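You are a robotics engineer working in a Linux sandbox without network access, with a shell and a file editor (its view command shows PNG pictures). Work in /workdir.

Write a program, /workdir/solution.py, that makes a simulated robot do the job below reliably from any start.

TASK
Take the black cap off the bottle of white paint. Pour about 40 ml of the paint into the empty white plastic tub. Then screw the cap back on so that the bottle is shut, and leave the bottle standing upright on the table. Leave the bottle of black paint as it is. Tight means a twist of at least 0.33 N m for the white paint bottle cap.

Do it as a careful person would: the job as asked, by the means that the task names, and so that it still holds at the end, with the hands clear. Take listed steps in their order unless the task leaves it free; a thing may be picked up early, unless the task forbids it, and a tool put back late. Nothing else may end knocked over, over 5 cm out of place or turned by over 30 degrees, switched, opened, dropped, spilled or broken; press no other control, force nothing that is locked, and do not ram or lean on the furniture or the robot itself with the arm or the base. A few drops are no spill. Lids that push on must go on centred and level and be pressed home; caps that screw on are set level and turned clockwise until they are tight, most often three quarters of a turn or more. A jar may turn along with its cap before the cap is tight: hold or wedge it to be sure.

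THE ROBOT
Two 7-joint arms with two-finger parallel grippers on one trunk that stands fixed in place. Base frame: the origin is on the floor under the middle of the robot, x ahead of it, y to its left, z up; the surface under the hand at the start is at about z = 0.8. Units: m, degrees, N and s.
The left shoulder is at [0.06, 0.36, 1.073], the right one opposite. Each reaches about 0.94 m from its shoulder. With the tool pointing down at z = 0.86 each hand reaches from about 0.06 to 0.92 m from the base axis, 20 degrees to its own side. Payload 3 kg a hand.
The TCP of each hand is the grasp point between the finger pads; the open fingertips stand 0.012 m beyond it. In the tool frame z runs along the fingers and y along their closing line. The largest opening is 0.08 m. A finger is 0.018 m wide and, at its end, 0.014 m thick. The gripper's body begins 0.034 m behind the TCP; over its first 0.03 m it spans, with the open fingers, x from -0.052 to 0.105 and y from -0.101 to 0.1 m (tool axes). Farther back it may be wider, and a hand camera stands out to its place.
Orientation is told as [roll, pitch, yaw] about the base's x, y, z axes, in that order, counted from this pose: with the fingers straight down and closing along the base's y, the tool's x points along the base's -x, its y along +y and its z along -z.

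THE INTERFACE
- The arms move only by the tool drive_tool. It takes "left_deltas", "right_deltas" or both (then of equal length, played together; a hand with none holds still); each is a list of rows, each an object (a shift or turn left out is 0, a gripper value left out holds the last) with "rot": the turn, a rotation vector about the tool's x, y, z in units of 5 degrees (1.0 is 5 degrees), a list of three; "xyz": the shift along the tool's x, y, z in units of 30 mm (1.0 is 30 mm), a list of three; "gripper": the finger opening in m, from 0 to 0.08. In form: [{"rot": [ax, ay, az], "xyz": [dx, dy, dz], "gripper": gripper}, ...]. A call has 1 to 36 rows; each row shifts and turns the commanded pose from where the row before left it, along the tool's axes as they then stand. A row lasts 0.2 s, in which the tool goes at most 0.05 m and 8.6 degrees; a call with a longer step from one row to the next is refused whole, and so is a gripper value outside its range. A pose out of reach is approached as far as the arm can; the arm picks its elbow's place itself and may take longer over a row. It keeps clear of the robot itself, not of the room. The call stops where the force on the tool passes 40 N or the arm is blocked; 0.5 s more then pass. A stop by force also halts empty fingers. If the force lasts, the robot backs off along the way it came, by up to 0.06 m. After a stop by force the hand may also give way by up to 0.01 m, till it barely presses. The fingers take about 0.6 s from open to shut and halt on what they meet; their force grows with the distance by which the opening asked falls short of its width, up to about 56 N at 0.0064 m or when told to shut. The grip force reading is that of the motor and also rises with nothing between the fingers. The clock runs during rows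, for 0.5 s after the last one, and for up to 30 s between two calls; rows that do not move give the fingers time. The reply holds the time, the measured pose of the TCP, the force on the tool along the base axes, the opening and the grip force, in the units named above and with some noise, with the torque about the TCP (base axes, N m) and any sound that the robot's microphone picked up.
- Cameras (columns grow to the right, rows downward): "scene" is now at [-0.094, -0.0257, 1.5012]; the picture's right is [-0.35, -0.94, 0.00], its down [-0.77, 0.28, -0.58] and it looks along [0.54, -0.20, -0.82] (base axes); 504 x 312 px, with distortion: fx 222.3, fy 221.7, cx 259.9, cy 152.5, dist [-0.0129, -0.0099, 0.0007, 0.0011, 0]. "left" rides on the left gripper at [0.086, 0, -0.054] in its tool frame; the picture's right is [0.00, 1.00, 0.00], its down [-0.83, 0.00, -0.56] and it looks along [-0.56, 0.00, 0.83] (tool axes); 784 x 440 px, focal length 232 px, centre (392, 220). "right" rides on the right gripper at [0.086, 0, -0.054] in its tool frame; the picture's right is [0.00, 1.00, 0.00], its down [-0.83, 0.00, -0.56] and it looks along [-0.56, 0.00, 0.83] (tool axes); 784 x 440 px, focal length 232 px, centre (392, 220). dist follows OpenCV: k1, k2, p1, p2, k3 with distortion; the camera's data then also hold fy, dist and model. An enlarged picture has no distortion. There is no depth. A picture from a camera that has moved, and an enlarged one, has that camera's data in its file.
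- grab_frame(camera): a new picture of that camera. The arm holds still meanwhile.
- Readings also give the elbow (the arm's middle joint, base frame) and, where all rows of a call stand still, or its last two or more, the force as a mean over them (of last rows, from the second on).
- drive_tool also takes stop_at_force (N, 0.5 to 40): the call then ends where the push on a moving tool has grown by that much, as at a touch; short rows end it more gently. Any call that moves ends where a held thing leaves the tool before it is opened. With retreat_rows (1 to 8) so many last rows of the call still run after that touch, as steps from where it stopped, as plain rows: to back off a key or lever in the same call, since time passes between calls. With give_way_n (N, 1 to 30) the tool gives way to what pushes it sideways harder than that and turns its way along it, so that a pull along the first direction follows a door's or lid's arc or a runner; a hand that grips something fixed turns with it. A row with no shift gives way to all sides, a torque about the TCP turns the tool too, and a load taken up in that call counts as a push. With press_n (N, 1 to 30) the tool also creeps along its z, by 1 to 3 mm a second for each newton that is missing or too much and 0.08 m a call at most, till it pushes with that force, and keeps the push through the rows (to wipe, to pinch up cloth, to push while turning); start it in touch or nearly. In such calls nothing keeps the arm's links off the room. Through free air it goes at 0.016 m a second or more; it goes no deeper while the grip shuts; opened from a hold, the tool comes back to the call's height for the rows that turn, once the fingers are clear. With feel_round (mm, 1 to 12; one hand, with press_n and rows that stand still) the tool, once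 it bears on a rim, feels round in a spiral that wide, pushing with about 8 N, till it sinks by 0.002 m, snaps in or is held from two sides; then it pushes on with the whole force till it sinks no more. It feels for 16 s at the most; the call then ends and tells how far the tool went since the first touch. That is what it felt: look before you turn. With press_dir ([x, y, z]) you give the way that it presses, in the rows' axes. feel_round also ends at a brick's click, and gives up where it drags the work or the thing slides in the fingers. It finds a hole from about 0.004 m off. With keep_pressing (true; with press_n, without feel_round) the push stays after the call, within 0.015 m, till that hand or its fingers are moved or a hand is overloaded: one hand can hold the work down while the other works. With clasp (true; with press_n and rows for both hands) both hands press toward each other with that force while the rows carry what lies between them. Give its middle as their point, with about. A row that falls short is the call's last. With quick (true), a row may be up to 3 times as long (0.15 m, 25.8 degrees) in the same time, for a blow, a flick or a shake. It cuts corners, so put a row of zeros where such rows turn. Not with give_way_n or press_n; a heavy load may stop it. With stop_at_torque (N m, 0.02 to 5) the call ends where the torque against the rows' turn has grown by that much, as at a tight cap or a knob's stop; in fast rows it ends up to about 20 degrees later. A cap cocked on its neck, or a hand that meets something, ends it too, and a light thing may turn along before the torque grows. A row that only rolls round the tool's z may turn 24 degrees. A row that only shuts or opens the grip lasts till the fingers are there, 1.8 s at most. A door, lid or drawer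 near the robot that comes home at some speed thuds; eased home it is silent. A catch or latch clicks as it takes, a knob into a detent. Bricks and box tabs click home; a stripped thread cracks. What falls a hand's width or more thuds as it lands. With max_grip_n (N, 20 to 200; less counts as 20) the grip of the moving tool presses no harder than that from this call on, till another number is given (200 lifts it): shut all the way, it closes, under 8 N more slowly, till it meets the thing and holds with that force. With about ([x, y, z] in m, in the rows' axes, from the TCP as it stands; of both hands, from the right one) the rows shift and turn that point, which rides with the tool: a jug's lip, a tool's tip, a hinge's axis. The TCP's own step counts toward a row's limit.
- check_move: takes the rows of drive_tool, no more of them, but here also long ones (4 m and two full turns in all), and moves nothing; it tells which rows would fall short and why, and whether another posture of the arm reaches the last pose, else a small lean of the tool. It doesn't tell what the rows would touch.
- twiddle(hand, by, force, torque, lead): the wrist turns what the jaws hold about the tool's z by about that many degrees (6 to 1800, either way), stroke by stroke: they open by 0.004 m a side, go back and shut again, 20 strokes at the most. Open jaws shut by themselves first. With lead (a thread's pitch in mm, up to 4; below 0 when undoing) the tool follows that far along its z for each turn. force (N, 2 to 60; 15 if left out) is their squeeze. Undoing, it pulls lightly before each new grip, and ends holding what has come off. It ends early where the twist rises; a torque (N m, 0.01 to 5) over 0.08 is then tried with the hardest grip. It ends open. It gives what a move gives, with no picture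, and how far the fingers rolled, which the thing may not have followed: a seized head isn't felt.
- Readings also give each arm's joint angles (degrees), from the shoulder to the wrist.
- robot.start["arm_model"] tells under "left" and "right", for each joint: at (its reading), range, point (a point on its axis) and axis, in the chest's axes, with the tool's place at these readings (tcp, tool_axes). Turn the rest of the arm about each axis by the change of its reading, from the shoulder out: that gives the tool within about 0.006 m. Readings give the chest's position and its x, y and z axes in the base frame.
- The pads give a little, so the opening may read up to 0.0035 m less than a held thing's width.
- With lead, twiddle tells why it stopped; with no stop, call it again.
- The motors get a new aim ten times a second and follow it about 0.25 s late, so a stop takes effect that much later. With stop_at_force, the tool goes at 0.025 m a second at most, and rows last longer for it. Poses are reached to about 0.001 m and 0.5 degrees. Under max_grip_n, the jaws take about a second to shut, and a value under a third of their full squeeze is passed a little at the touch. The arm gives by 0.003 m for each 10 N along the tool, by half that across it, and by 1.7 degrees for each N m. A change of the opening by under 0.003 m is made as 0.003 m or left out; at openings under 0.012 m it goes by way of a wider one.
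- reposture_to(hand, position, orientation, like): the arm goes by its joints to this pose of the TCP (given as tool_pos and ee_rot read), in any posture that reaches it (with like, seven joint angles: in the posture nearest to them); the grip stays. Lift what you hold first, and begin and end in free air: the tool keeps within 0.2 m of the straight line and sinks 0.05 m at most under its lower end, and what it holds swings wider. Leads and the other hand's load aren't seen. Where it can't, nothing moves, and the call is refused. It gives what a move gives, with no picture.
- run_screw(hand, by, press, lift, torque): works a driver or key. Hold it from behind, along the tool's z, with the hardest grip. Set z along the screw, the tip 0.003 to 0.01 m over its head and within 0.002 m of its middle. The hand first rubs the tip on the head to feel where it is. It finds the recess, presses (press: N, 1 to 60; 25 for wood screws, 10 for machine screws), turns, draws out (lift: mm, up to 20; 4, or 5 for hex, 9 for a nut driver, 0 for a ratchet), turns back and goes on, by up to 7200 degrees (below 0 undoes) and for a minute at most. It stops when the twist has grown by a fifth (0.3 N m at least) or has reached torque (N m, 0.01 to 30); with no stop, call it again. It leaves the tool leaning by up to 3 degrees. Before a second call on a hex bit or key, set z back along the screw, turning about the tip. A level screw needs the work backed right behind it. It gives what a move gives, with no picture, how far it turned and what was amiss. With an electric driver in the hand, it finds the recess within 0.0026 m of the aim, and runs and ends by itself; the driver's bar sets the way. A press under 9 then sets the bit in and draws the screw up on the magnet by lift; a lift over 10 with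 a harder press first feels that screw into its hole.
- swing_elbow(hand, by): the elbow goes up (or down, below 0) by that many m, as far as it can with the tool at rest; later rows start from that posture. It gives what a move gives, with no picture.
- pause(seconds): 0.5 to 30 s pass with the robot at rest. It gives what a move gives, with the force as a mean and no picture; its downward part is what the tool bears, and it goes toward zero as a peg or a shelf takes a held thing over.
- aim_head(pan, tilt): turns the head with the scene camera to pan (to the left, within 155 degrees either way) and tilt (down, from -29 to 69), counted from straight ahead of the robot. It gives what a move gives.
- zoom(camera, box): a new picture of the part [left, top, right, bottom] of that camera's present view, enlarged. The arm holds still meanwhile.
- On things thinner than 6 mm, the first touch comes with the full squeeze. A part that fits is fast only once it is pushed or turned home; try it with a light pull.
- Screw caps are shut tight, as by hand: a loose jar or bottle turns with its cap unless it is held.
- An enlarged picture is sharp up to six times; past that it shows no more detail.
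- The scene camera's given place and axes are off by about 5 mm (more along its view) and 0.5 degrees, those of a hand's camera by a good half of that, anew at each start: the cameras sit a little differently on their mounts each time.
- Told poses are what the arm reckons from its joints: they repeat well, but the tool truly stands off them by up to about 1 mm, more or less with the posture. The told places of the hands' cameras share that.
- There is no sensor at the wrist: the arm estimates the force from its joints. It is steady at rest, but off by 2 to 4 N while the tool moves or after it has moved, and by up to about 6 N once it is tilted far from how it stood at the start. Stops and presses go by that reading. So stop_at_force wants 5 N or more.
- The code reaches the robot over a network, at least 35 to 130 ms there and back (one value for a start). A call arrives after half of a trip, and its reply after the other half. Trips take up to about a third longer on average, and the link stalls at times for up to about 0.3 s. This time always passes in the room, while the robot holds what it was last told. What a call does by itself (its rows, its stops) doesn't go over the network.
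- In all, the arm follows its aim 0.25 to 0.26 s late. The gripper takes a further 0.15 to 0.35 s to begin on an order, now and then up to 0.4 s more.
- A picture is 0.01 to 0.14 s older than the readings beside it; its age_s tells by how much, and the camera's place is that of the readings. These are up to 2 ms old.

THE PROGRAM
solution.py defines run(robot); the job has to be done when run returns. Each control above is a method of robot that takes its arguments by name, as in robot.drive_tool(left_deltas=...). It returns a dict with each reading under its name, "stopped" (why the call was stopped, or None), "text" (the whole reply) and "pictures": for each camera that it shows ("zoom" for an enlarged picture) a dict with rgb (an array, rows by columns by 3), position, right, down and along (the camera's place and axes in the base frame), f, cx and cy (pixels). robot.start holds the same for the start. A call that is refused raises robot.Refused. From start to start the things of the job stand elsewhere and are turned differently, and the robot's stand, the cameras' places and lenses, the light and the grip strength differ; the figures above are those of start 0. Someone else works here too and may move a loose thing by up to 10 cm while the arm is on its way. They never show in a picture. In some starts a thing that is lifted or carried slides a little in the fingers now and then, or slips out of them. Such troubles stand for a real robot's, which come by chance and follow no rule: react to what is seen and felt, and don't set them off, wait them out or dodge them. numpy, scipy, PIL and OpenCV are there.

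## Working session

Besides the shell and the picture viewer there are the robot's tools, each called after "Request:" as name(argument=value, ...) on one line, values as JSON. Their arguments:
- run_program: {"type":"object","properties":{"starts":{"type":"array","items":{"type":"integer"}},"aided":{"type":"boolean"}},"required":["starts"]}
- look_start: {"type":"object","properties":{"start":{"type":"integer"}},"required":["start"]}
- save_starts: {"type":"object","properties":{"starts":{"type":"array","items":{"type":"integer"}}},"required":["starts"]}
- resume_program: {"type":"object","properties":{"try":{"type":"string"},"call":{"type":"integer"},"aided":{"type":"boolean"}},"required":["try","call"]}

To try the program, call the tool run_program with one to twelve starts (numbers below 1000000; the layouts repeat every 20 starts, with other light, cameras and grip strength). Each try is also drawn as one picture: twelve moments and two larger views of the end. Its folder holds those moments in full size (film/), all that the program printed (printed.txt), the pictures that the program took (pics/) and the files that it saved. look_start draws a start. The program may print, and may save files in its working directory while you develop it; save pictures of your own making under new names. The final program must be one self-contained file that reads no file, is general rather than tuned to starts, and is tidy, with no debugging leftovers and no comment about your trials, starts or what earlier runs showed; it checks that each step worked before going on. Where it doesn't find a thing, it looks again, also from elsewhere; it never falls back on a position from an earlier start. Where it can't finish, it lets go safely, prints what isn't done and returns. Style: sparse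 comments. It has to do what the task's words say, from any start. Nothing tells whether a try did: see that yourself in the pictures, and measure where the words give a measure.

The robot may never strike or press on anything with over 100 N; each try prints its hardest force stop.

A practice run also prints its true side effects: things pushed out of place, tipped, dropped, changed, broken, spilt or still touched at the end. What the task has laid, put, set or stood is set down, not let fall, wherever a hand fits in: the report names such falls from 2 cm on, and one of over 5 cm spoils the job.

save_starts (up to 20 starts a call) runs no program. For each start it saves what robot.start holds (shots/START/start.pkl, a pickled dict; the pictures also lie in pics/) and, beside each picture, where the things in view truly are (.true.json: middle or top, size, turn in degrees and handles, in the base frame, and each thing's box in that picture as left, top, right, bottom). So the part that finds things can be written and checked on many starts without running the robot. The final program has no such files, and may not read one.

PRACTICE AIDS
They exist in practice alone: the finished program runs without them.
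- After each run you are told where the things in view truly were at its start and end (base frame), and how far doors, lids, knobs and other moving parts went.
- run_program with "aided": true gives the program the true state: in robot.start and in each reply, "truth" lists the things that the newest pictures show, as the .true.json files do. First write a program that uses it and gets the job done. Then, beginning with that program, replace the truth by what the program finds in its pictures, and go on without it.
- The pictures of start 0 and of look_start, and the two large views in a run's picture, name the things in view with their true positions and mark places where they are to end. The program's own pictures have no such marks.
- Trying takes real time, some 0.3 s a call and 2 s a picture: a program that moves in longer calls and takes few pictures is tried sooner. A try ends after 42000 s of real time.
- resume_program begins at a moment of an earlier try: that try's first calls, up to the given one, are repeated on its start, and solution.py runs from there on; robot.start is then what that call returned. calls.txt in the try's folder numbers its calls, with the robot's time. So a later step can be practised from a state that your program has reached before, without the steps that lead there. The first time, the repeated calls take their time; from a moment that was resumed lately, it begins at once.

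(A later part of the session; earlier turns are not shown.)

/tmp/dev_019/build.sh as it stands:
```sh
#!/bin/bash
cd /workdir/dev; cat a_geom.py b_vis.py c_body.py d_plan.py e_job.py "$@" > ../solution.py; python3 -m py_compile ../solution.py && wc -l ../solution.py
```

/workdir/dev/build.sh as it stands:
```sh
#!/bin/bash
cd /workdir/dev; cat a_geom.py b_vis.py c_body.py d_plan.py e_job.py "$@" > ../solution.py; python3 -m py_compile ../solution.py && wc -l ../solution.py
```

```bash
cd /workdir; dev/build.sh; d=$(ls -d runs/031*); cut -c1-230 $d/log.txt
```

```text
802 ../solution.py
   truth white paint bottle [0.635 0.183 0.878]
   truth used mixing tub [ 0.614 -0.163  0.854]
   truth black paint bottle [ 0.619 -0.339  0.878]
   truth white paint bottle cap [0.635 0.183 0.951]
   truth black paint bottle cap [ 0.619 -0.339  0.951]
   search (white_bottle_score ({} {} {} {}) ((0.24 -0.3) (0.82 0.44)) ()) -> ([628. 188.   0.] 0.9304)
INJECT offset white_bottle_score
grip (left 0.08) -> 0.0801 | t 18.7 w 0.0801 0.0801 L [ 420.6   99.7 1219.7] yaw 0 F [0.8, -0.1, 0.2] Tz 0.14 -0.24  gf 0.2 0.0
   fit_ring ({} [588. 248. 939.] 0.025) -> ([575.  215.2 939. ] 0.09597)
grip (left 0.08) -> 0.0801 | t 22.1 w 0.0801 0.0801 L [ 588.   247.8 1080.5] yaw 0 F [-0.9, -0.7, 0.7] Tz 0.03 -0.23  gf 0.0 0.1
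   search (white_bottle_score ({} {} {} {}) ((0.24 -0.3) (0.82 0.44)) ([588. 248.   0.])) -> ([628. 188.   0.] 0.8907)
grip (left 0.08) -> 0.0801 | t 35.1 w 0.0801 0.0801 L [ 400.7  135.  1219.9] yaw 0 F [-0.5, -0.8, 0.6] Tz -0.12 -0.44  gf 0.0 0.2
   fit_ring ({} [628. 188. 939.] 0.025) -> ([630.  186.7 939. ] 0.8963)
   fit_ring ({} [630.  186.7 939. ] 0.02) -> ([630.3 186.8 939. ] 0.8858)
   fit_ring ({} [630.  186.7 939. ] 0.02) -> ([639.6 180.8 939. ] 0.9623)
   fit_ring ({} [639.6 180.8 939. ] 0.012) -> ([639.8 180.9 939. ] 0.9543)
grip (left 0 35) -> 0.0301 | t 51.2 w 0.0301 0.0801 tle/l [ 0  1 78] t0 y89 cap/l [1 0 4] t0 y89 L [634.3 184.2 956. ] yaw -180 F [0.2, -1.0, 0.4] Tz 0.15 -0.41  gf 29.7 0.1
take_by_cap ([630.  186.7 939. ]) -> True | t 51.2 w 0.0301 0.0801 tle/l [ 0  1 78] t0 y89 cap/l [1 0 4] t0 y89 L [634.3 184.2 956. ] yaw -180 F [0.2, -1.0, 0.4] Tz 0.15 -0.41  gf 29.7 0.1
   call 40 drive_tool [] t 53.3 w 0.0185 0.0801 tle/l [  7  -4 171] t2 y87 cap/l [ 9 -6 98] t2 y87 L [ 635.5  184.3 1049.5] yaw -180 F [0.5, 1.0, -0.4] Tz 0.05 -0.46 stopped in row 8 (left hand): the held thing left the tool;  gf 
   holds left False 0.0185 0.1
carry_to_station () -> False | t 53.3 w 0.0185 0.0801 tle/l [  7  -4 171] t2 y87 cap/l [ 9 -6 98] t2 y87 L [ 635.5  184.3 1049.5] yaw -180 F [0.5, 1.0, -0.4] Tz 0.05 -0.46 stopped in row 8 (left hand): the held thing left the tool
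   MOVED white paint bottle cap [0.644 0.19  0.952] [0.64  0.186 0.951] call 41 t 54.9
grip (left 0.08) -> 0.0794 | t 54.9 w 0.0794 0.0801 L [ 635.4  184.  1049.9] yaw -180 F [0.9, 0.8, -0.5] Tz 0.03 -0.48  gf 0.0 0.0
   search (white_bottle_score ({} {} {} {}) ((0.24 -0.3) (0.82 0.44)) ([588. 248.   0.])) -> ([632. 188.   0.] 0.9167)
grip (left 0.08) -> 0.0794 | t 70.3 w 0.0794 0.0801 L [ 400.9   65.6 1219.5] yaw 0 F [0.9, -0.8, 0.6] Tz 0.13 -0.41  gf 0.2 0.1
   fit_ring ({} [632. 188. 939.] 0.025) -> ([634.3 189.8 939. ] 0.9043)
   fit_ring ({} [634.3 189.8 939. ] 0.02) -> ([635.1 190.  939. ] 0.8769)
   fit_ring ({} [634.3 189.8 939. ] 0.02) -> ([644.3 184.1 939. ] 0.965)
   fit_ring ({} [644.3 184.1 939. ] 0.012) -> ([644.7 184.  939. ] 0.9478)
grip (left 0 35) -> 0.0297 | t 86.7 w 0.0297 0.0801 tle/l [ 1  1 79] t0 y87 cap/l [1 1 5] t0 y87 L [639.1 186.9 956.5] yaw -180 F [0.2, 0.9, 0.3] Tz -0.05 -0.42  gf 32.9 0.1
take_by_cap ([634.3 189.8 939. ]) -> True | t 86.7 w 0.0297 0.0801 tle/l [ 1  1 79] t0 y87 cap/l [1 1 5] t0 y87 L [639.1 186.9 956.5] yaw -180 F [0.2, 0.9, 0.3] Tz -0.05 -0.42  gf 32.9 0.1
   call 67 drive_tool [] t 88.8 w 0.0154 0.0801 tle/l [  1  -1 171] t0 y85 cap/l [ 1 -1 98] t0 y85 L [ 639.6  187.7 1048.6] yaw -180 F [0.6, -0.5, 0.8] Tz 0.13 -0.47 stopped in row 8 (left hand): the held thing left the tool;  gf 
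   holds left False 0.0154 0.0
carry_to_station () -> False | t 88.8 w 0.0154 0.0801 tle/l [  1  -1 171] t0 y85 cap/l [ 1 -1 98] t0 y85 L [ 639.6  187.7 1048.6] yaw -180 F [0.6, -0.5, 0.8] Tz 0.13 -0.47 stopped in row 8 (left hand): the held thing left the tool
grip (left 0.08) -> 0.0801 | t 90.7 w 0.0801 0.0801 L [ 639.6  187.5 1048.8] yaw -180 F [0.5, 0.1, 1.0] Tz 0.13 -0.45  gf 0.1 0.0
   search (white_bottle_score ({} {} {} {}) ((0.24 -0.3) (0.82 0.44)) ([588. 248.   0.])) -> ([632. 192.   0.] 0.9282)
grip (left 0.08) -> 0.0801 | t 107.8 w 0.0801 0.0801 L [ 460.3  100.  1220.2] yaw 0 F [0.7, -0.9, 0.8] Tz -0.02 -0.42  gf 0.1 0.0
   fit_ring ({} [632. 192. 939.] 0.025) -> ([634.6 191.5 939. ] 0.9045)
   fit_ring ({} [634.6 191.5 939. ] 0.02) -> ([634.9 191.5 939. ] 0.8825)
   fit_ring ({} [634.6 191.5 939. ] 0.02) -> ([644.4 185.5 939. ] 0.9625)
   fit_ring ({} [644.4 185.5 939. ] 0.012) -> ([644.9 185.5 939. ] 0.9553)
grip (left 0 35) -> 0.0297 | t 124.2 w 0.0297 0.0801 tle/l [ 0  0 77] t0 y85 cap/l [0 0 3] t0 y85 L [640.  188.5 955.5] yaw -180 F [-1.0, -0.1, 0.6] Tz 0.05 -0.31  gf 30.0 0.0
take_by_cap ([634.6 191.5 939. ]) -> True | t 124.2 w 0.0297 0.0801 tle/l [ 0  0 77] t0 y85 cap/l [0 0 3] t0 y85 L [640.  188.5 955.5] yaw -180 F [-1.0, -0.1, 0.6] Tz 0.05 -0.31  gf 30.0 0.0
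   call 96 drive_tool [] t 125.7 w 0.0203 0.0801 tle/l [  0  -2 141] t0 y82 cap/l [ 0 -2 67] t0 y82 L [ 639.8  188.3 1018.8] yaw -180 F [0.7, -0.6, 0.6] Tz 0.0 -0.35 stopped in row 6 (left hand): the held thing left the tool;  gf 
   holds left False 0.0203 0.1
carry_to_station () -> False | t 125.7 w 0.0203 0.0801 tle/l [  0  -2 141] t0 y82 cap/l [ 0 -2 67] t0 y82 L [ 639.8  188.3 1018.8] yaw -180 F [0.7, -0.6, 0.6] Tz 0.0 -0.35 stopped in row 6 (left hand): the held thing left the tool
grip (left 0.08) -> 0.0801 | t 127.5 w 0.0801 0.0801 L [ 639.9  188.5 1019. ] yaw -180 F [0.1, -0.4, -0.1] Tz -0.1 -0.39  gf 0.1 0.0
   search (white_bottle_score ({} {} {} {}) ((0.24 -0.3) (0.82 0.44)) ([588. 248.   0.])) -> ([632. 192.   0.] 0.8889)
grip (left 0.08) -> 0.0801 | t 143.3 w 0.0801 0.0801 L [ 400.6  134.9 1220.6] yaw 0 F [-0.3, -0.7, -0.3] Tz 0.05 -0.42  gf 0.0 0.0
   fit_ring ({} [632. 192. 939.] 0.025) -> ([634.6 193.7 939. ] 0.909)
   fit_ring ({} [634.6 193.7 939. ] 0.02) -> ([634.5 193.5 939. ] 0.8851)
   fit_ring ({} [634.6 193.7 939. ] 0.02) -> ([644.3 187.2 939. ] 0.9617)
   fit_ring ({} [644.3 187.2 939. ] 0.012) -> ([644.5 187.5 939. ] 0.9522)
grip (left 0 35) -> 0.0297 | t 157.9 w 0.0297 0.0801 tle/l [ 1  1 78] t0 y82 cap/l [0 1 4] t0 y82 L [639.6 190.7 956.2] yaw -180 F [-0.6, -0.3, -0.1] Tz 0.0 -0.26  gf 33.0 0.1
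take_by_cap ([634.6 193.7 939. ]) -> True | t 157.9 w 0.0297 0.0801 tle/l [ 1  1 78] t0 y82 cap/l [0 1 4] t0 y82 L [639.6 190.7 956.2] yaw -180 F [-0.6, -0.3, -0.1] Tz 0.0 -0.26  gf 33.0 0.1
   holds left True 0.0297 32.6
   holds left True 0.0297 33.6
carry_to_station () -> True | t 164.4 w 0.0297 0.0801 tle/l [ 0  0 79] t1 y82 cap/l [0 1 5] t1 y82 L [ 500.    -0.1 1175.6] yaw -180 F [0.5, 1.6, -2.3] Tz 0.04 -0.35  gf 33.6 0.0
pick_up () -> None | t 164.4 w 0.0297 0.0801 tle/l [ 0  0 79] t1 y82 cap/l [0 1 5] t1 y82 L [ 500.    -0.1 1175.6] yaw -180 F [0.5, 1.6, -2.3] Tz 0.04 -0.35  gf 33.6 0.0
grip (right 0 45) -> 0.0497 | t 174.7 w 0.0297 0.0497 tle/r [-16   0   0] t0 y82 cap/l [0 0 4] t0 y82 L [ 500.     0.1 1175.2] yaw -180 F [0.3, 0.4, -1.9] Tz 0.02 -0.44  gf 33.2 37.1
grip (right 0) -> 0.0486 | t 176.0 w 0.0297 0.0486 tle/r [-16   0   0] t0 y82 cap/l [0 0 4] t0 y82 L [ 500.1    0.1 1175.2] yaw -180 F [0.5, 0.6, -1.2] Tz 0.04 -0.47  gf 32.8 61.6
hand_over () -> None | t 176.0 w 0.0297 0.0486 tle/r [-16   0   0] t0 y82 cap/l [0 0 4] t0 y82 L [ 500.1    0.1 1175.2] yaw -180 F [0.5, 0.6, -1.2] Tz 0.04 -0.47  gf 32.8 61.6
grip (left 0.06) -> 0.0595 | t 177.2 w 0.0595 0.0486 tle/r [-17   0   0] t1 y82 L [ 500.1    0.1 1175.2] yaw -180 F [0.5, 0.6, 1.3] Tz 0.05 -0.4  gf 0.0 61.5
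   fit_ring ({} [ 500.    0. 1158.] 0.02) -> ([ 499.9    6.4 1158. ] 0.8925)
   fit_ring ({} [ 500.    0. 1158.] 0.02) -> ([ 500.9   -4.9 1158. ] 0.9527)
locate_ring (-230) -> None | t 183.7 w 0.0595 0.0486 tle/r [-17   0   0] t1 y82 L [ 499.9    0.2 1207.9] yaw -230 F [0.3, -0.1, 0.2] Tz 0.01 -0.23  gf 0.1 61.4
grip (left 0) -> 0.029 | t 188.3 w 0.029 0.0486 tle/r [-17   0  -1] t0 y82 cap/l [-1  0  5] t0 y82 L [ 500.6   -0.2 1175.3] yaw -230 F [0.5, 0.1, 0.5] Tz -0.06 -0.16  gf 66.8 61.4
   holds left True 0.029 66.4
comes_off () -> True | t 199.2 w 0.029 0.0486 tle/r [-17   1   0] t0 y82 cap/l [0 0 5] t0 y22 L [ 500.3    0.9 1197.7] yaw 70 F [0.3, -0.1, -0.5] Tz 0.02 -0.31  gf 66.4 61.2
uncap () -> None | t 200.2 w 0.029 0.0486 tle/r [-17   0   0] t0 y82 cap/l [0 0 5] t0 y22 L [ 500.3    0.9 1219.4] yaw 70 F [0.1, 1.0, 1.1] Tz 0.11 -0.32  gf 67.1 61.2
   search (tub_score ({} {} {} {}) ((0.28 -0.62) (0.9 0.2)) ()) -> ([ 608. -156.    0.] 0.9092)
INJECT offset tub_score
   search (black_bottle_score ({} {} {} {}) ((0.28 -0.62) (0.9 0.2)) ()) -> ([ 612. -332.    0.] 0.9811)
   plan_heading ({} [568. -96.   0.] [ 612. -332.    0.] <>) -> 90
   search (tub_score ({}) ([ 448. -216.] [688.  24.]) ()) -> ([ 608. -164.    0.] 0.7851)
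   search (tub_score ({} {} {} {}) ((0.28 -0.62) (0.9 0.2)) ()) -> ([ 608. -156.    0.] 0.9063)
   search (black_bottle_score ({} {} {} {}) ((0.28 -0.62) (0.9 0.2)) ()) -> ([ 612. -332.    0.] 0.9831)
   plan_heading ({} [ 608. -156.    0.] [ 612. -332.    0.] <>) -> 60
   search (tub_score ({}) ([ 488. -276.] [728. -36.]) ()) -> ([ 608. -164.    0.] 0.8126)
   holds right True 0.0483 59.6
   measure call 184 ml 0.0 tilt 50.0 model 251 rim ([ 608.4 -165.9  908. ] 0.8241) floor 5.3 z 0.985 t 261.9 w 0.029 0.0483 tle/r [-17   1   2] t50 y39 cap/l [0 0 5] t33 y16
   holds right True 0.05 66.7
   measure call 187 ml 0.0 tilt 54.9 model 247 rim ([ 608.4 -166.   908. ] 0.8285) floor 5.3 z 0.983 t 267.4 w 0.029 0.05 tle/r [-16   1   2] t55 y36 cap/l [0 0 5] t33 y16
   holds right True 0.05 67.1
   measure call 190 ml 0.0 tilt 59.8 model 241 rim ([ 608.4 -165.9  908. ] 0.829) floor 5.3 z 0.979 t 271.3 w 0.029 0.05 tle/r [-16   0   1] t60 y34 cap/l [0 0 5] t33 y16
   holds right True 0.05 67.0
   measure call 193 ml 0.0 tilt 64.7 model 232 rim ([ 608.4 -166.   908. ] 0.8257) floor 5.3 z 0.975 t 275.3 w 0.029 0.05 tle/r [-16   0   1] t65 y30 cap/l [0 0 5] t33 y16
   holds right True 0.05 67.0
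   measure call 196 ml 0.0 tilt 68.2 model 223 rim ([ 608.4 -165.9  908. ] 0.8226) floor 5.3 z 0.973 t 279.2 w 0.029 0.05 tle/r [-16   1   2] t68 y26 cap/l [0 0 5] t33 y16
   holds right True 0.05 67.5
   measure call 199 ml 0.0 tilt 71.0 model 213 rim ([ 608.4 -165.7  908. ] 0.8213) floor 5.3 z 0.971 t 283.2 w 0.029 0.05 tle/r [-17   0   1] t71 y23 cap/l [0 0 5] t33 y16
   holds right True 0.05 67.1
   measure call 202 ml 0.0 tilt 72.5 model 207 rim ([ 608.4 -165.7  908. ] 0.8436) floor 5.3 z 0.968 t 287.3 w 0.029 0.05 tle/r [-16   0   1] t73 y21 cap/l [0 0 5] t33 y16
   holds right True 0.05 66.5
   measure call 205 ml 0.0 tilt 74.2 model 198 rim ([ 608.4 -166.   908. ] 0.8416) floor 5.3 z 0.967 t 291.4 w 0.029 0.05 tle/r [-16   0   2] t74 y18 cap/l [0 0 5] t33 y16
   holds right True 0.05 66.6
   measure call 208 ml 0.0 tilt 75.6 model 189 rim ([ 608.4 -165.6  908. ] 0.8279) floor 5.3 z 0.967 t 295.4 w 0.029 0.05 tle/r [-16   0   2] t76 y15 cap/l [0 0 5] t33 y16
   holds right True 0.05 67.2
   measure call 211 ml 0.0 tilt 76.7 model 181 rim ([ 608.5 -165.7  908. ] 0.8169) floor 5.3 z 0.965 t 299.4 w 0.029 0.05 tle/r [-17   0   1] t77 y13 cap/l [0 0 5] t33 y16
   holds right True 0.05 66.9
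   measure call 214 ml 0.0 tilt 77.4 model 175 rim ([ 608.3 -166.3  908. ] 0.8172) floor 5.3 z 0.964 t 303.4 w 0.029 0.05 tle/r [-16   0   2] t78 y11 cap/l [0 0 5] t33 y16
   holds right True 0.05 66.5
   measure call 217 ml 0.0 tilt 78.4 model 166 rim ([ 608.4 -166.   908. ] 0.8313) floor 5.3 z 0.964 t 307.4 w 0.029 0.05 tle/r [-16   0   2] t79 y9 cap/l [0 0 5] t33 y16
   holds right True 0.05 67.1
   measure call 220 ml 0.0 tilt 79.4 model 156 rim ([ 608.4 -165.7  908. ] 0.8307) floor 5.3 z 0.963 t 311.4 w 0.029 0.05 tle/r [-16   1   1] t80 y7 cap/l [0 0 5] t33 y16
   holds right True 0.05 66.8
   measure call 223 ml 0.6 tilt 79.9 model 152 rim ([ 608.4 -166.2  908. ] 0.8349) floor 5.3 z 0.962 t 315.4 w 0.029 0.05 tle/r [-16   1   2] t80 y5 cap/l [0 0 5] t33 y16
   holds right True 0.05 67.2
   measure call 226 ml 4.9 tilt 81.0 model 141 rim ([ 608.4 -166.1  908. ] 0.8325) floor 5.3 z 0.961 t 319.4 w 0.029 0.05 tle/r [-16   1   2] t81 y2 cap/l [0 0 5] t33 y16
   holds right True 0.05 66.6
   measure call 229 ml 8.5 tilt 81.3 model 138 rim ([ 608.4 -166.   908. ] 0.8427) floor 5.3 z 0.961 t 322.5 w 0.029 0.05 tle/r [-16   1   1] t81 y2 cap/l [0 0 5] t33 y16
   holds right True 0.05 66.6
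   measure call 232 ml 11.4 tilt 81.7 model 134 rim ([ 608.3 -166.   908. ] 0.8436) floor 5.3 z 0.960 t 325.6 w 0.029 0.05 tle/r [-16   1   2] t82 y0 cap/l [0 0 5] t33 y16
   holds right True 0.05 67.5
   measure call 235 ml 14.4 tilt 82.4 model 127 rim ([ 608.4 -165.9  908. ] 0.8381) floor 5.3 z 0.961 t 328.6 w 0.029 0.05 tle/r [-16   1   2] t83 y-2 cap/l [0 0 5] t33 y16
   holds right True 0.05 67.0
INJECT tub gone at 14.418367346938776
dose (60 [ 608. -164.    0.]) -> False | t 335.5 w 0.029 0.05 tle/r [-16   0   2] t35 y43 cap/l [0 0 5] t33 y16 L [ 549.3  -11.9 1091.5] yaw 60 F [-1.4, 0.6, 1.6] Tz -0.07 -0.22  gf 66.8 67.3
   search (tub_score ({} {} {} {}) ((0.28 -0.62) (0.9 0.2)) ()) -> ([ 608. -156.    0.] 0.8787)
   search (black_bottle_score ({} {} {} {}) ((0.28 -0.62) (0.9 0.2)) ()) -> ([ 612. -332.    0.] 0.9807)
   plan_heading ({} [ 608. -156.    0.] [ 612. -332.    0.] <>) -> 60
   search (tub_score ({}) ([ 488. -276.] [728. -36.]) ()) -> ([ 608. -164.    0.] 0.8023)
   holds right True 0.05 67.2
   measure call 260 ml 19.2 tilt 50.0 model 251 rim ([ 608.3 -165.8  908. ] 0.8209) floor 5.3 z 0.986 t 368.2 w 0.029 0.05 tle/r [-16   1   1] t50 y39 cap/l [1 1 5] t33 y16
   holds right True 0.05 66.6
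   measure call 263 ml 19.3 tilt 53.6 model 248 rim ([ 608.4 -166.   908. ] 0.8188) floor 5.3 z 0.984 t 371.1 w 0.029 0.05 tle/r [-16   1   1] t54 y37 cap/l [0 0 5] t33 y16
   holds right True 0.05 67.2
   measure call 266 ml 19.3 tilt 57.0 model 244 rim ([ 608.4 -166.1  908. ] 0.8244) floor 5.3 z 0.982 t 373.9 w 0.029 0.05 tle/r [-16   0   2] t57 y35 cap/l [0 0 5] t33 y16
   holds right True 0.05 66.7
   measure call 269 ml 19.2 tilt 59.5 model 241 rim ([ 608.3 -166.1  908. ] 0.8206) floor 5.3 z 0.980 t 376.7 w 0.029 0.05 tle/r [-16   0   1] t60 y33 cap/l [0 0 5] t33 y16
   holds right True 0.05 67.0
   measure call 272 ml 19.2 tilt 61.6 model 238 rim ([ 608.4 -166.1  908. ] 0.8207) floor 5.3 z 0.978 t 379.4 w 0.029 0.05 tle/r [-17   1   2] t62 y32 cap/l [0 0 5] t33 y16
   holds right True 0.05 66.9
   measure call 275 ml 19.3 tilt 63.5 model 234 rim ([ 608.4 -166.   908. ] 0.8177) floor 5.3 z 0.977 t 382.2 w 0.029 0.05 tle/r [-16   1   2] t64 y31 cap/l [0 0 5] t33 y16
   holds right True 0.05 67.1
   measure call 278 ml 19.2 tilt 65.0 model 231 rim ([ 608.4 -166.   908. ] 0.8214) floor 5.3 z 0.976 t 385.0 w 0.029 0.05 tle/r [-16   0   1] t65 y29 cap/l [0 0 5] t33 y16
   holds right True 0.05 66.6
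   measure call 281 ml 19.2 tilt 66.5 model 228 rim ([ 608.4 -165.8  908. ] 0.8241) floor 5.3 z 0.975 t 387.7 w 0.029 0.05 tle/r [-16   0   2] t67 y28 cap/l [0 0 5] t33 y16
   holds right True 0.05 67.3
   measure call 284 ml 19.2 tilt 67.4 model 225 rim ([ 608.3 -166.   908. ] 0.8189) floor 5.3 z 0.973 t 390.5 w 0.029 0.05 tle/r [-16   0   2] t68 y27 cap/l [0 0 5] t33 y16
   holds right True 0.05 66.8
   measure call 287 ml 19.2 tilt 68.8 model 221 rim ([ 608.4 -166.1  908. ] 0.8168) floor 5.3 z 0.973 t 393.3 w 0.029 0.05 tle/r [-16   0   1] t69 y25 cap/l [0 0 5] t33 y16
   holds right True 0.05 67.3
   measure call 290 ml 19.2 tilt 69.7 model 218 rim ([ 608.4 -165.8  908. ] 0.818) floor 5.3 z 0.972 t 396.0 w 0.029 0.05 tle/r [-16   0   2] t70 y24 cap/l [0 0 5] t33 y16
   holds right True 0.05 67.0
   measure call 293 ml 19.2 tilt 70.4 model 216 rim ([ 608.4 -166.   908. ] 0.8169) floor 5.3 z 0.971 t 398.8 w 0.029 0.05 tle/r [-16   0   2] t70 y23 cap/l [0 0 5] t33 y16
   holds right True 0.05 67.4
   measure call 296 ml 19.2 tilt 71.0 model 213 rim ([ 608.4 -166.1  908. ] 0.8199) floor 5.3 z 0.971 t 401.5 w 0.029 0.05 tle/r [-16   0   2] t71 y22 cap/l [0 0 5] t33 y16
   holds right True 0.05 66.8
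   measure call 299 ml 19.2 tilt 72.1 model 209 rim ([ 608.3 -166.1  908. ] 0.8258) floor 5.3 z 0.970 t 404.3 w 0.029 0.05 tle/r [-16   0   2] t72 y20 cap/l [0 0 5] t33 y16
   holds right True 0.05 66.6
   measure call 302 ml 19.2 tilt 72.8 model 205 rim ([ 608.4 -166.1  908. ] 0.8404) floor 5.3 z 0.969 t 407.1 w 0.029 0.05 tle/r [-16   0   2] t73 y20 cap/l [0 0 5] t33 y16
   holds right True 0.05 67.0
   measure call 305 ml 19.2 tilt 73.2 model 203 rim ([ 608.4 -166.1  908. ] 0.8475) floor 5.3 z 0.969 t 409.9 w 0.029 0.05 tle/r [-16   1   1] t73 y18 cap/l [0 0 5] t33 y16
   holds right True 0.05 67.7
   measure call 308 ml 19.2 tilt 73.9 model 200 rim ([ 608.3 -166.1  908. ] 0.8443) floor 5.3 z 0.969 t 412.7 w 0.029 0.05 tle/r [-16   0   2] t74 y18 cap/l [0 0 5] t33 y16
   holds right True 0.05 67.3
   measure call 311 ml 19.2 tilt 74.6 model 196 rim ([ 608.4 -166.1  908. ] 0.8447) floor 5.3 z 0.968 t 415.6 w 0.029 0.05 tle/r [-16   0   2] t75 y17 cap/l [0 0 5] t33 y16
   holds right True 0.05 67.2
   measure call 314 ml 19.2 tilt 75.0 model 193 rim ([ 608.4 -166.1  908. ] 0.8413) floor 5.3 z 0.967 t 418.3 w 0.029 0.05 tle/r [-17   0   2] t75 y15 cap/l [0 0 5] t33 y16
   holds right True 0.05 67.5
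   measure call 317 ml 19.2 tilt 75.7 model 188 rim ([ 608.3 -166.1  908. ] 0.8342) floor 5.3 z 0.967 t 421.1 w 0.029 0.05 tle/r [-16   1   1] t76 y15 cap/l [0 0 5] t33 y16
   holds right True 0.05 67.0
   measure call 320 ml 19.2 tilt 75.7 model 188 rim ([ 608.4 -166.1  908. ] 0.836) floor 5.3 z 0.966 t 423.8 w 0.029 0.05 tle/r [-16   0   2] t76 y15 cap/l [0 0 5] t33 y16
   holds right True 0.05 66.9
   measure call 323 ml 19.2 tilt 76.3 model 184 rim ([ 608.3 -165.4  908. ] 0.8235) floor 5.3 z 0.966 t 426.6 w 0.029 0.05 tle/r [-16   0   2] t76 y13 cap/l [0 0 5] t33 y16
   holds right True 0.05 66.9
   measure call 326 ml 19.2 tilt 76.7 model 181 rim ([ 608.4 -166.1  908. ] 0.8253) floor 5.3 z 0.966 t 429.3 w 0.029 0.05 tle/r [-16   0   1] t77 y12 cap/l [0 0 5] t33 y16
   holds right True 0.05 66.6
   measure call 329 ml 19.2 tilt 77.2 model 177 rim ([ 608.4 -166.   908. ] 0.8197) floor 5.3 z 0.965 t 432.2 w 0.029 0.05 tle/r [-16   0   2] t77 y11 cap/l [0 0 5] t33 y16
   holds right True 0.05 66.4
   measure call 332 ml 19.2 tilt 77.4 model 175 rim ([ 608.3 -166.2  908. ] 0.813) floor 5.3 z 0.965 t 435.0 w 0.029 0.05 tle/r [-16   1   1] t78 y11 cap/l [0 0 5] t33 y16
   holds right True 0.05 66.6
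   measure call 335 ml 19.2 tilt 77.8 model 171 rim ([ 608.4 -166.2  908. ] 0.8171) floor 5.3 z 0.965 t 437.7 w 0.029 0.05 tle/r [-16   1   2] t78 y10 cap/l [0 0 5] t33 y16
   holds right True 0.05 66.9
   measure call 338 ml 19.2 tilt 77.8 model 171 rim ([ 608.4 -166.1  908. ] 0.8243) floor 5.3 z 0.964 t 440.4 w 0.029 0.05 tle/r [-16   1   1] t78 y10 cap/l [0 0 5] t33 y16
   holds right True 0.05 66.4
   measure call 341 ml 19.2 tilt 78.5 model 165 rim ([ 608.4 -166.1  908. ] 0.827) floor 5.3 z 0.964 t 443.2 w 0.029 0.05 tle/r [-16   0   2] t79 y8 cap/l [0 0 5] t33 y16
   holds right True 0.05 67.4
   measure call 344 ml 19.2 tilt 79.0 model 160 rim ([ 608.4 -166.1  908. ] 0.8346) floor 5.3 z 0.964 t 445.9 w 0.029 0.05 tle/r [-16   0   1] t79 y7 cap/l [0 0 5] t33 y16
   holds right True 0.05 66.6
   measure call 347 ml 19.3 tilt 79.0 model 160 rim ([ 608.4 -166.1  908. ] 0.8381) floor 5.3 z 0.964 t 448.7 w 0.029 0.05 tle/r [-16   0   2] t79 y7 cap/l [0 0 5] t33 y16
   holds right True 0.05 66.8
   measure call 350 ml 19.2 tilt 79.6 model 155 rim ([ 608.3 -166.1  908. ] 0.8341) floor 5.3 z 0.964 t 451.6 w 0.029 0.05 tle/r [-17   0   2] t80 y5 cap/l [0 0 5] t33 y16
   holds right True 0.05 67.1
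   measure call 353 ml 19.2 tilt 79.6 model 155 rim ([ 608.4 -166.1  908. ] 0.8347) floor 5.3 z 0.963 t 454.4 w 0.029 0.05 tle/r [-17   0   2] t80 y5 cap/l [0 0 5] t33 y16
   holds right True 0.05 67.3
   measure call 356 ml 19.2 tilt 80.1 model 150 rim ([ 608.4 -166.1  908. ] 0.8315) floor 5.3 z 0.963 t 457.1 w 0.029 0.05 tle/r [-16   1   1] t80 y4 cap/l [0 0 5] t33 y16
   holds right True 0.05 67.3
   measure call 359 ml 19.2 tilt 80.3 model 148 rim ([ 608.4 -166.1  908. ] 0.8239) floor 5.3 z 0.962 t 460.0 w 0.029 0.05 tle/r [-16   1   2] t80 y4 cap/l [0 0 5] t33 y16
   holds right True 0.05 67.2
   measure call 362 ml 19.2 tilt 80.8 model 143 rim ([ 608.4 -165.5  908. ] 0.8287) floor 5.3 z 0.962 t 462.8 w 0.029 0.05 tle/r [-16   0   2] t81 y2 cap/l [0 0 5] t33 y16
   holds right True 0.05 67.2
   measure call 365 ml 19.2 tilt 80.8 model 143 rim ([ 608.3 -166.1  908. ] 0.8346) floor 5.3 z 0.961 t 465.6 w 0.029 0.05 tle/r [-16   0   2] t81 y2 cap/l [0 0 5] t33 y16
   holds right True 0.05 67.1
   measure call 368 ml 19.2 tilt 81.5 model 136 rim ([ 608.3 -166.1  908. ] 0.8351) floor 5.3 z 0.962 t 468.4 w 0.029 0.05 tle/r [-16   0   1] t82 y0 cap/l [0 0 5] t33 y16
   holds right True 0.05 66.9
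   measure call 371 ml 19.2 tilt 81.9 model 132 rim ([ 608.3 -166.1  908. ] 0.8282) floor 5.3 z 0.962 t 471.2 w 0.029 0.05 tle/r [-16   0   2] t82 y-1 cap/l [0 0 5] t33 y16
   holds right True 0.05 67.1
   measure call 374 ml 19.2 tilt 81.9 model 132 rim ([ 608.3 -166.3  908. ] 0.8332) floor 5.3 z 0.961 t 474.1 w 0.029 0.05 tle/r [-16   0   1] t82 y-1 cap/l [0 0 5] t33 y16
   holds right True 0.05 67.2
   measure call 377 ml 19.2 tilt 82.6 model 124 rim ([ 608.4 -166.   908. ] 0.835) floor 5.3 z 0.961 t 476.9 w 0.029 0.05 tle/r [-16   1   1] t83 y-3 cap/l [0 0 5] t33 y16
   holds right True 0.05 67.1
   measure call 380 ml 24.6 tilt 82.6 model 124 rim ([ 608.4 -166.1  908. ] 0.8333) floor 5.3 z 0.961 t 479.7 w 0.029 0.05 tle/r [-16   0   2] t83 y-3 cap/l [0 0 5] t33 y16
   holds right True 0.05 66.6
   measure call 383 ml 24.6 tilt 83.1 model 119 rim ([ 608.3 -166.1  908. ] 0.8392) floor 5.3 z 0.961 t 482.6 w 0.029 0.05 tle/r [-16   1   2] t83 y-5 cap/l [0 0 5] t33 y16
   holds right True 0.05 66.8
   measure call 386 ml 25.5 tilt 83.1 model 119 rim ([ 608.4 -166.   908. ] 0.8427) floor 5.3 z 0.960 t 485.3 w 0.029 0.05 tle/r [-17   1   2] t83 y-5 cap/l [0 0 5] t33 y16
   holds right True 0.05 67.3
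   measure call 389 ml 25.5 tilt 83.8 model 112 rim ([ 608.3 -166.1  908. ] 0.8379) floor 5.3 z 0.960 t 488.1 w 0.029 0.05 tle/r [-17   0   2] t84 y-7 cap/l [0 0 5] t33 y16
   holds right True 0.05 66.6
   measure call 392 ml 25.5 tilt 83.8 model 112 rim ([ 608.4 -165.3  908. ] 0.8381) floor 5.3 z 0.959 t 490.9 w 0.029 0.05 tle/r [-17   0   2] t84 y-7 cap/l [0 0 5] t33 y16
   holds right True 0.05 66.9
   measure call 395 ml 25.5 tilt 84.2 model 108 rim ([ 608.4 -166.1  908. ] 0.8365) floor 5.3 z 0.959 t 493.7 w 0.029 0.05 tle/r [-17   0   1] t84 y-9 cap/l [0 0 5] t33 y16
   holds right True 0.05 66.7
   measure call 398 ml 27.2 tilt 84.2 model 108 rim ([ 608.3 -166.2  908. ] 0.8355) floor 5.3 z 0.958 t 496.6 w 0.029 0.05 tle/r [-17   0   2] t84 y-9 cap/l [0 0 5] t33 y16
   holds right True 0.05 67.0
   measure call 401 ml 27.0 tilt 84.5 model 105 rim ([ 608.4 -166.   908. ] 0.8367) floor 5.3 z 0.958 t 499.3 w 0.029 0.05 tle/r [-16   0   2] t85 y-9 cap/l [0 0 5] t33 y16
   holds right True 0.05 67.1
   measure call 404 ml 27.0 tilt 84.9 model 101 rim ([ 608.4 -166.1  908. ] 0.8363) floor 5.3 z 0.958 t 502.1 w 0.029 0.05 tle/r [-16   0   1] t85 y-11 cap/l [0 0 5] t33 y16
   holds right True 0.05 67.1
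   measure call 407 ml 35.4 tilt 84.9 model 101 rim ([ 608.4 -166.1  908. ] 0.8343) floor 5.3 z 0.958 t 505.0 w 0.029 0.05 tle/r [-16   0   2] t85 y-11 cap/l [0 0 5] t33 y16
   holds right True 0.05 66.5
   measure call 410 ml 36.5 tilt 85.6 model 94 rim ([ 608.8 -165.2  908. ] 0.8213) floor 5.3 z 0.957 t 507.7 w 0.029 0.05 tle/r [-16   0   2] t86 y-13 cap/l [0 0 5] t33 y16
   holds right True 0.05 67.7
   measure call 413 ml 40.9 tilt 85.6 model 94 rim ([ 608.4 -166.1  908. ] 0.8123) floor 5.3 z 0.957 t 510.4 w 0.029 0.05 tle/r [-16   0   2] t86 y-13 cap/l [0 0 5] t33 y16
   holds right True 0.05 67.5
   measure call 416 ml 40.3 tilt 79.8 model 153 rim ([ 608.4 -165.9  908. ] 0.827) floor 5.3 z 0.963 t 515.5 w 0.029 0.05 tle/r [-16   0   2] t80 y5 cap/l [0 0 5] t33 y16
dose (60 [ 608. -164.    0.]) -> True | t 519.5 w 0.029 0.05 tle/r [-16   0   2] t35 y43 cap/l [0 0 5] t33 y16 L [ 548.8  -11.9 1091.1] yaw 60 F [-2.4, 1.3, 0.3] Tz 0.02 -0.14  gf 66.8 66.9
pour () -> None | t 525.6 w 0.029 0.05 tle/r [-16   0   1] t0 y46 cap/l [-1  0  5] t0 y-50 L [ 500.5  200.2 1329.9] yaw 0 F [0.1, 0.4, -0.1] Tz -0.08 -0.38  gf 67.5 67.3
   holds left True 0.029 66.6
   fit_ring ({} [ 500.4    0.7 1158.4] 0.02) -> ([ 504.5    5.5 1158.4] 0.8364)
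   fit_ring ({} [ 500.4    0.7 1158.4] 0.02) -> ([ 495.2   -2.8 1158.4] 0.9327)
locate_ring (70) -> None | t 538.6 w 0.029 0.05 tle/r [-16   0   1] t0 y76 cap/l [0 0 6] t0 y20 L [ 500.2    1.  1208.5] yaw 70 F [-0.1, 0.2, 1.6] Tz 0.14 -0.22  gf 66.7 66.7
   call 433 drive_tool ['stop_at_force'] t 545.3 w 0.029 0.05 tle/r [-16   0   1] t0 y76 cap/l [0 0 5] t0 y20 L [ 500.     0.9 1176.7] yaw 70 F [0.1, 0.7, 3.2] Tz 0.16 -0.29 stopped in row 17 (left hand): the force on the tool cha
   call 434 drive_tool ['press_n', 'stop_at_torque'] t 553.1 w 0.029 0.05 tle/r [-16   0   1] t0 y76 cap/l [-1  0  5] t0 y-160 L [ 500.2    1.8 1174. ] yaw -110 F [-0.2, -0.1, 3.7] Tz -0.07 -0.31  gf 67.0 67.2 
   call 435 drive_tool ['press_n', 'stop_at_torque'] t 557.6 w 0.029 0.05 tle/r [-16   0   1] t0 y75 cap/l [0 1 5] t0 y127 L [ 500.5    1.5 1172.8] yaw -183 F [0.7, 0.6, 2.4] Tz -0.08 -0.15 stopped in row 16 (left hand): the torqu
   call 436 drive_tool [] t 558.4 w 0.029 0.05 tle/r [-16   0   1] t0 y75 cap/l [-1  1  5] t0 y126 L [ 500.7    1.5 1172.7] yaw -184 F [-0.5, -0.3, 1.3] Tz 0.33 -0.51  gf 67.1 67.1 
   call 437 drive_tool [] t 559.2 w 0.029 0.05 tle/r [-16   0   1] t0 y75 cap/l [-1  1  5] t0 y124 L [ 500.6    1.7 1172.7] yaw -186 F [0.1, -0.4, 0.5] Tz 0.43 -0.66  gf 67.5 67.4 
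   call 438 drive_tool [] t 560.0 w 0.029 0.05 tle/r [-16   0   1] t0 y75 cap/l [-1  1  5] t0 y121 L [ 500.8    1.6 1172.7] yaw -188 F [0.4, -0.4, -0.4] Tz 0.36 -0.67  gf 67.6 67.7 
   call 439 drive_tool [] t 560.8 w 0.029 0.05 tle/r [-16   1   1] t0 y75 cap/l [-1  1  5] t0 y120 L [ 501.     1.7 1173.1] yaw -190 F [0.9, 0.0, 0.8] Tz 0.36 -0.74  gf 67.1 67.3 
   call 440 drive_tool [] t 561.7 w 0.029 0.05 tle/r [-17   0   1] t0 y75 cap/l [-1  1  5] t0 y118 L [ 501.     1.7 1173.3] yaw -192 F [0.3, -0.4, 1.0] Tz 0.58 -0.8  gf 66.4 67.0 
   call 441 drive_tool [] t 562.5 w 0.029 0.05 tle/r [-17   0   1] t0 y75 cap/l [-1  1  5] t0 y116 L [ 500.9    1.8 1173.3] yaw -194 F [1.1, -1.2, 1.3] Tz 0.54 -0.85  gf 67.3 67.1 
   call 442 drive_tool [] t 563.3 w 0.029 0.05 tle/r [-17   0   1] t0 y75 cap/l [-1  0  5] t0 y114 L [ 500.9    1.8 1173.2] yaw -196 F [0.4, -1.6, -0.5] Tz 0.52 -0.86  gf 67.4 67.2 
   call 443 drive_tool [] t 564.1 w 0.029 0.05 tle/r [-17   0   1] t0 y75 cap/l [-1  0  5] t0 y112 L [ 500.7    1.9 1173.2] yaw -198 F [2.1, 0.1, -0.6] Tz 0.59 -0.88  gf 67.2 67.5 
   call 444 drive_tool [] t 564.9 w 0.029 0.05 tle/r [-17   0   1] t0 y75 cap/l [-1  0  5] t0 y110 L [ 500.7    1.8 1173.2] yaw -200 F [1.8, -0.8, -0.4] Tz 0.49 -0.88  gf 66.9 66.4 
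tighten (0.115) -> 0.62 | t 564.9 w 0.029 0.05 tle/r [-17   0   1] t0 y75 cap/l [-1  0  5] t0 y110 L [ 500.7    1.8 1173.2] yaw -200 F [1.8, -0.8, -0.4] Tz 0.49 -0.88  gf 66.9 66.4
screw_home (0.115) -> True | t 564.9 w 0.029 0.05 tle/r [-17   0   1] t0 y75 cap/l [-1  0  5] t0 y110 L [ 500.7    1.8 1173.2] yaw -200 F [1.8, -0.8, -0.4] Tz 0.49 -0.88  gf 66.9 66.4
recap () -> None | t 564.9 w 0.029 0.05 tle/r [-17   0   1] t0 y75 cap/l [-1  0  5] t0 y110 L [ 500.7    1.8 1173.2] yaw -200 F [1.8, -0.8, -0.4] Tz 0.49 -0.88  gf 66.9 66.4
grip (left 0.06) -> 0.0602 | t 566.2 w 0.0602 0.05 tle/r [-16   1   1] t0 y75 L [ 500.6    1.6 1173. ] yaw -201 F [0.5, 0.1, 0.3] Tz 0.04 -0.24  gf 0.0 67.1
   fit_ring ({} [ 499.8    1.4 1157.5] 0.02) -> ([ 494.     5.  1157.5] 0.8939)
   fit_ring ({} [ 499.8    1.4 1157.5] 0.02) -> ([ 506.1   -1.2 1157.5] 0.9548)
locate_ring (-180) -> None | t 573.3 w 0.0602 0.05 tle/r [-16   0   1] t0 y75 L [ 499.8    1.2 1207.5] yaw -180 F [-0.6, 0.4, 0.4] Tz -0.05 -0.3  gf 0.0 66.7
grip (left 0 35) -> 0.0297 | t 577.6 w 0.0297 0.05 tle/r [-16   0   1] t0 y75 cap/l [-2  1  5] t0 y110 L [ 500.5    1.8 1172.8] yaw -180 F [0.0, -0.7, 1.4] Tz -0.04 -0.34  gf 29.7 66.9
grip (right 0.058) -> 0.0577 | t 578.8 w 0.0297 0.0577 cap/l [-1  0  5] t1 y110 L [ 501.7    3.1 1172.6] yaw -180 F [4.1, -0.5, 0.7] Tz 0.01 -0.23  gf 33.6 0.1
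grip (right 0.067) -> 0.0668 | t 582.2 w 0.0297 0.0668 tle/l [ 0  0 79] t0 y75 cap/l [0 0 5] t0 y110 L [ 500.3    2.2 1172.7] yaw -180 F [0.3, 0.7, 1.1] Tz 0.0 -0.22  gf 32.7 0.1
grip (right 0.08) -> 0.0801 | t 586.0 w 0.0297 0.0801 tle/l [ 0  0 79] t0 y75 cap/l [0 0 5] t0 y110 L [ 500.5    2.2 1172.7] yaw -180 F [-0.4, 0.4, 0.2] Tz 0.11 -0.23  gf 33.1 0.1
withdraw_right () -> None | t 592.1 w 0.0297 0.0801 tle/l [-1  0 79] t0 y75 cap/l [-1  0  5] t0 y110 L [ 500.6    2.2 1172.7] yaw -180 F [0.0, 0.1, 0.0] Tz -0.03 -0.45  gf 33.3 0.0
   call 466 drive_tool ['stop_at_force'] t 601.4 w 0.0297 0.0801 tle/l [ 0  1 79] t0 y76 cap/l [-1  1  5] t0 y111 L [640.1 189.9 956.6] yaw -180 F [1.3, -0.1, 1.7] Tz 0.19 -0.41 stopped in row 15 (left hand): the force on the tool
grip (left 0.06) -> 0.0598 | t 602.6 w 0.0598 0.0801 L [640.1 189.9 956.5] yaw -180 F [0.6, -0.4, 1.7] Tz 0.15 -0.43  gf 0.1 0.0
stand ([639.4 190.4 939. ] 0.156) -> None | t 604.2 w 0.0598 0.0801 L [639.1 190.6 989.2] yaw -180 F [1.3, -0.8, 0.3] Tz 0.04 -0.41  gf 0.0 0.0
   fit_ring ({} [639.4 190.4 939. ] 0.025) -> ([644.7 187.4 939. ] 0.9618)
put_back () -> None | t 606.4 w 0.0598 0.0801 L [ 638.5  190.6 1150.4] yaw -180 F [0.7, 0.3, 0.6] Tz 0.01 -0.28  gf 0.0 0.1
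```

```bash
cd /workdir; dev/build.sh; grep -c "INJECT\|_say\|truth" solution.py; awk 'length>120' solution.py | wc -l; python3 -m pyflakes solution.py 2>&1 | head; ls runs | sed 's/.*start//' | sort -n | uniq | tr '\n' ' '
```

```text
802 ../solution.py
0
0
python3.13: No module named pyflakes
0 1 2 3 4 5 6 7 9 13 100 101 102 103 104 105 106 107 108 109 110 111 112 113 114 115 116 117 118 119 120 121 122 123 125 129 131 139 204 206 207 208 210 212 213 214 215 216 217 218 411 1008 2009 30010 
```

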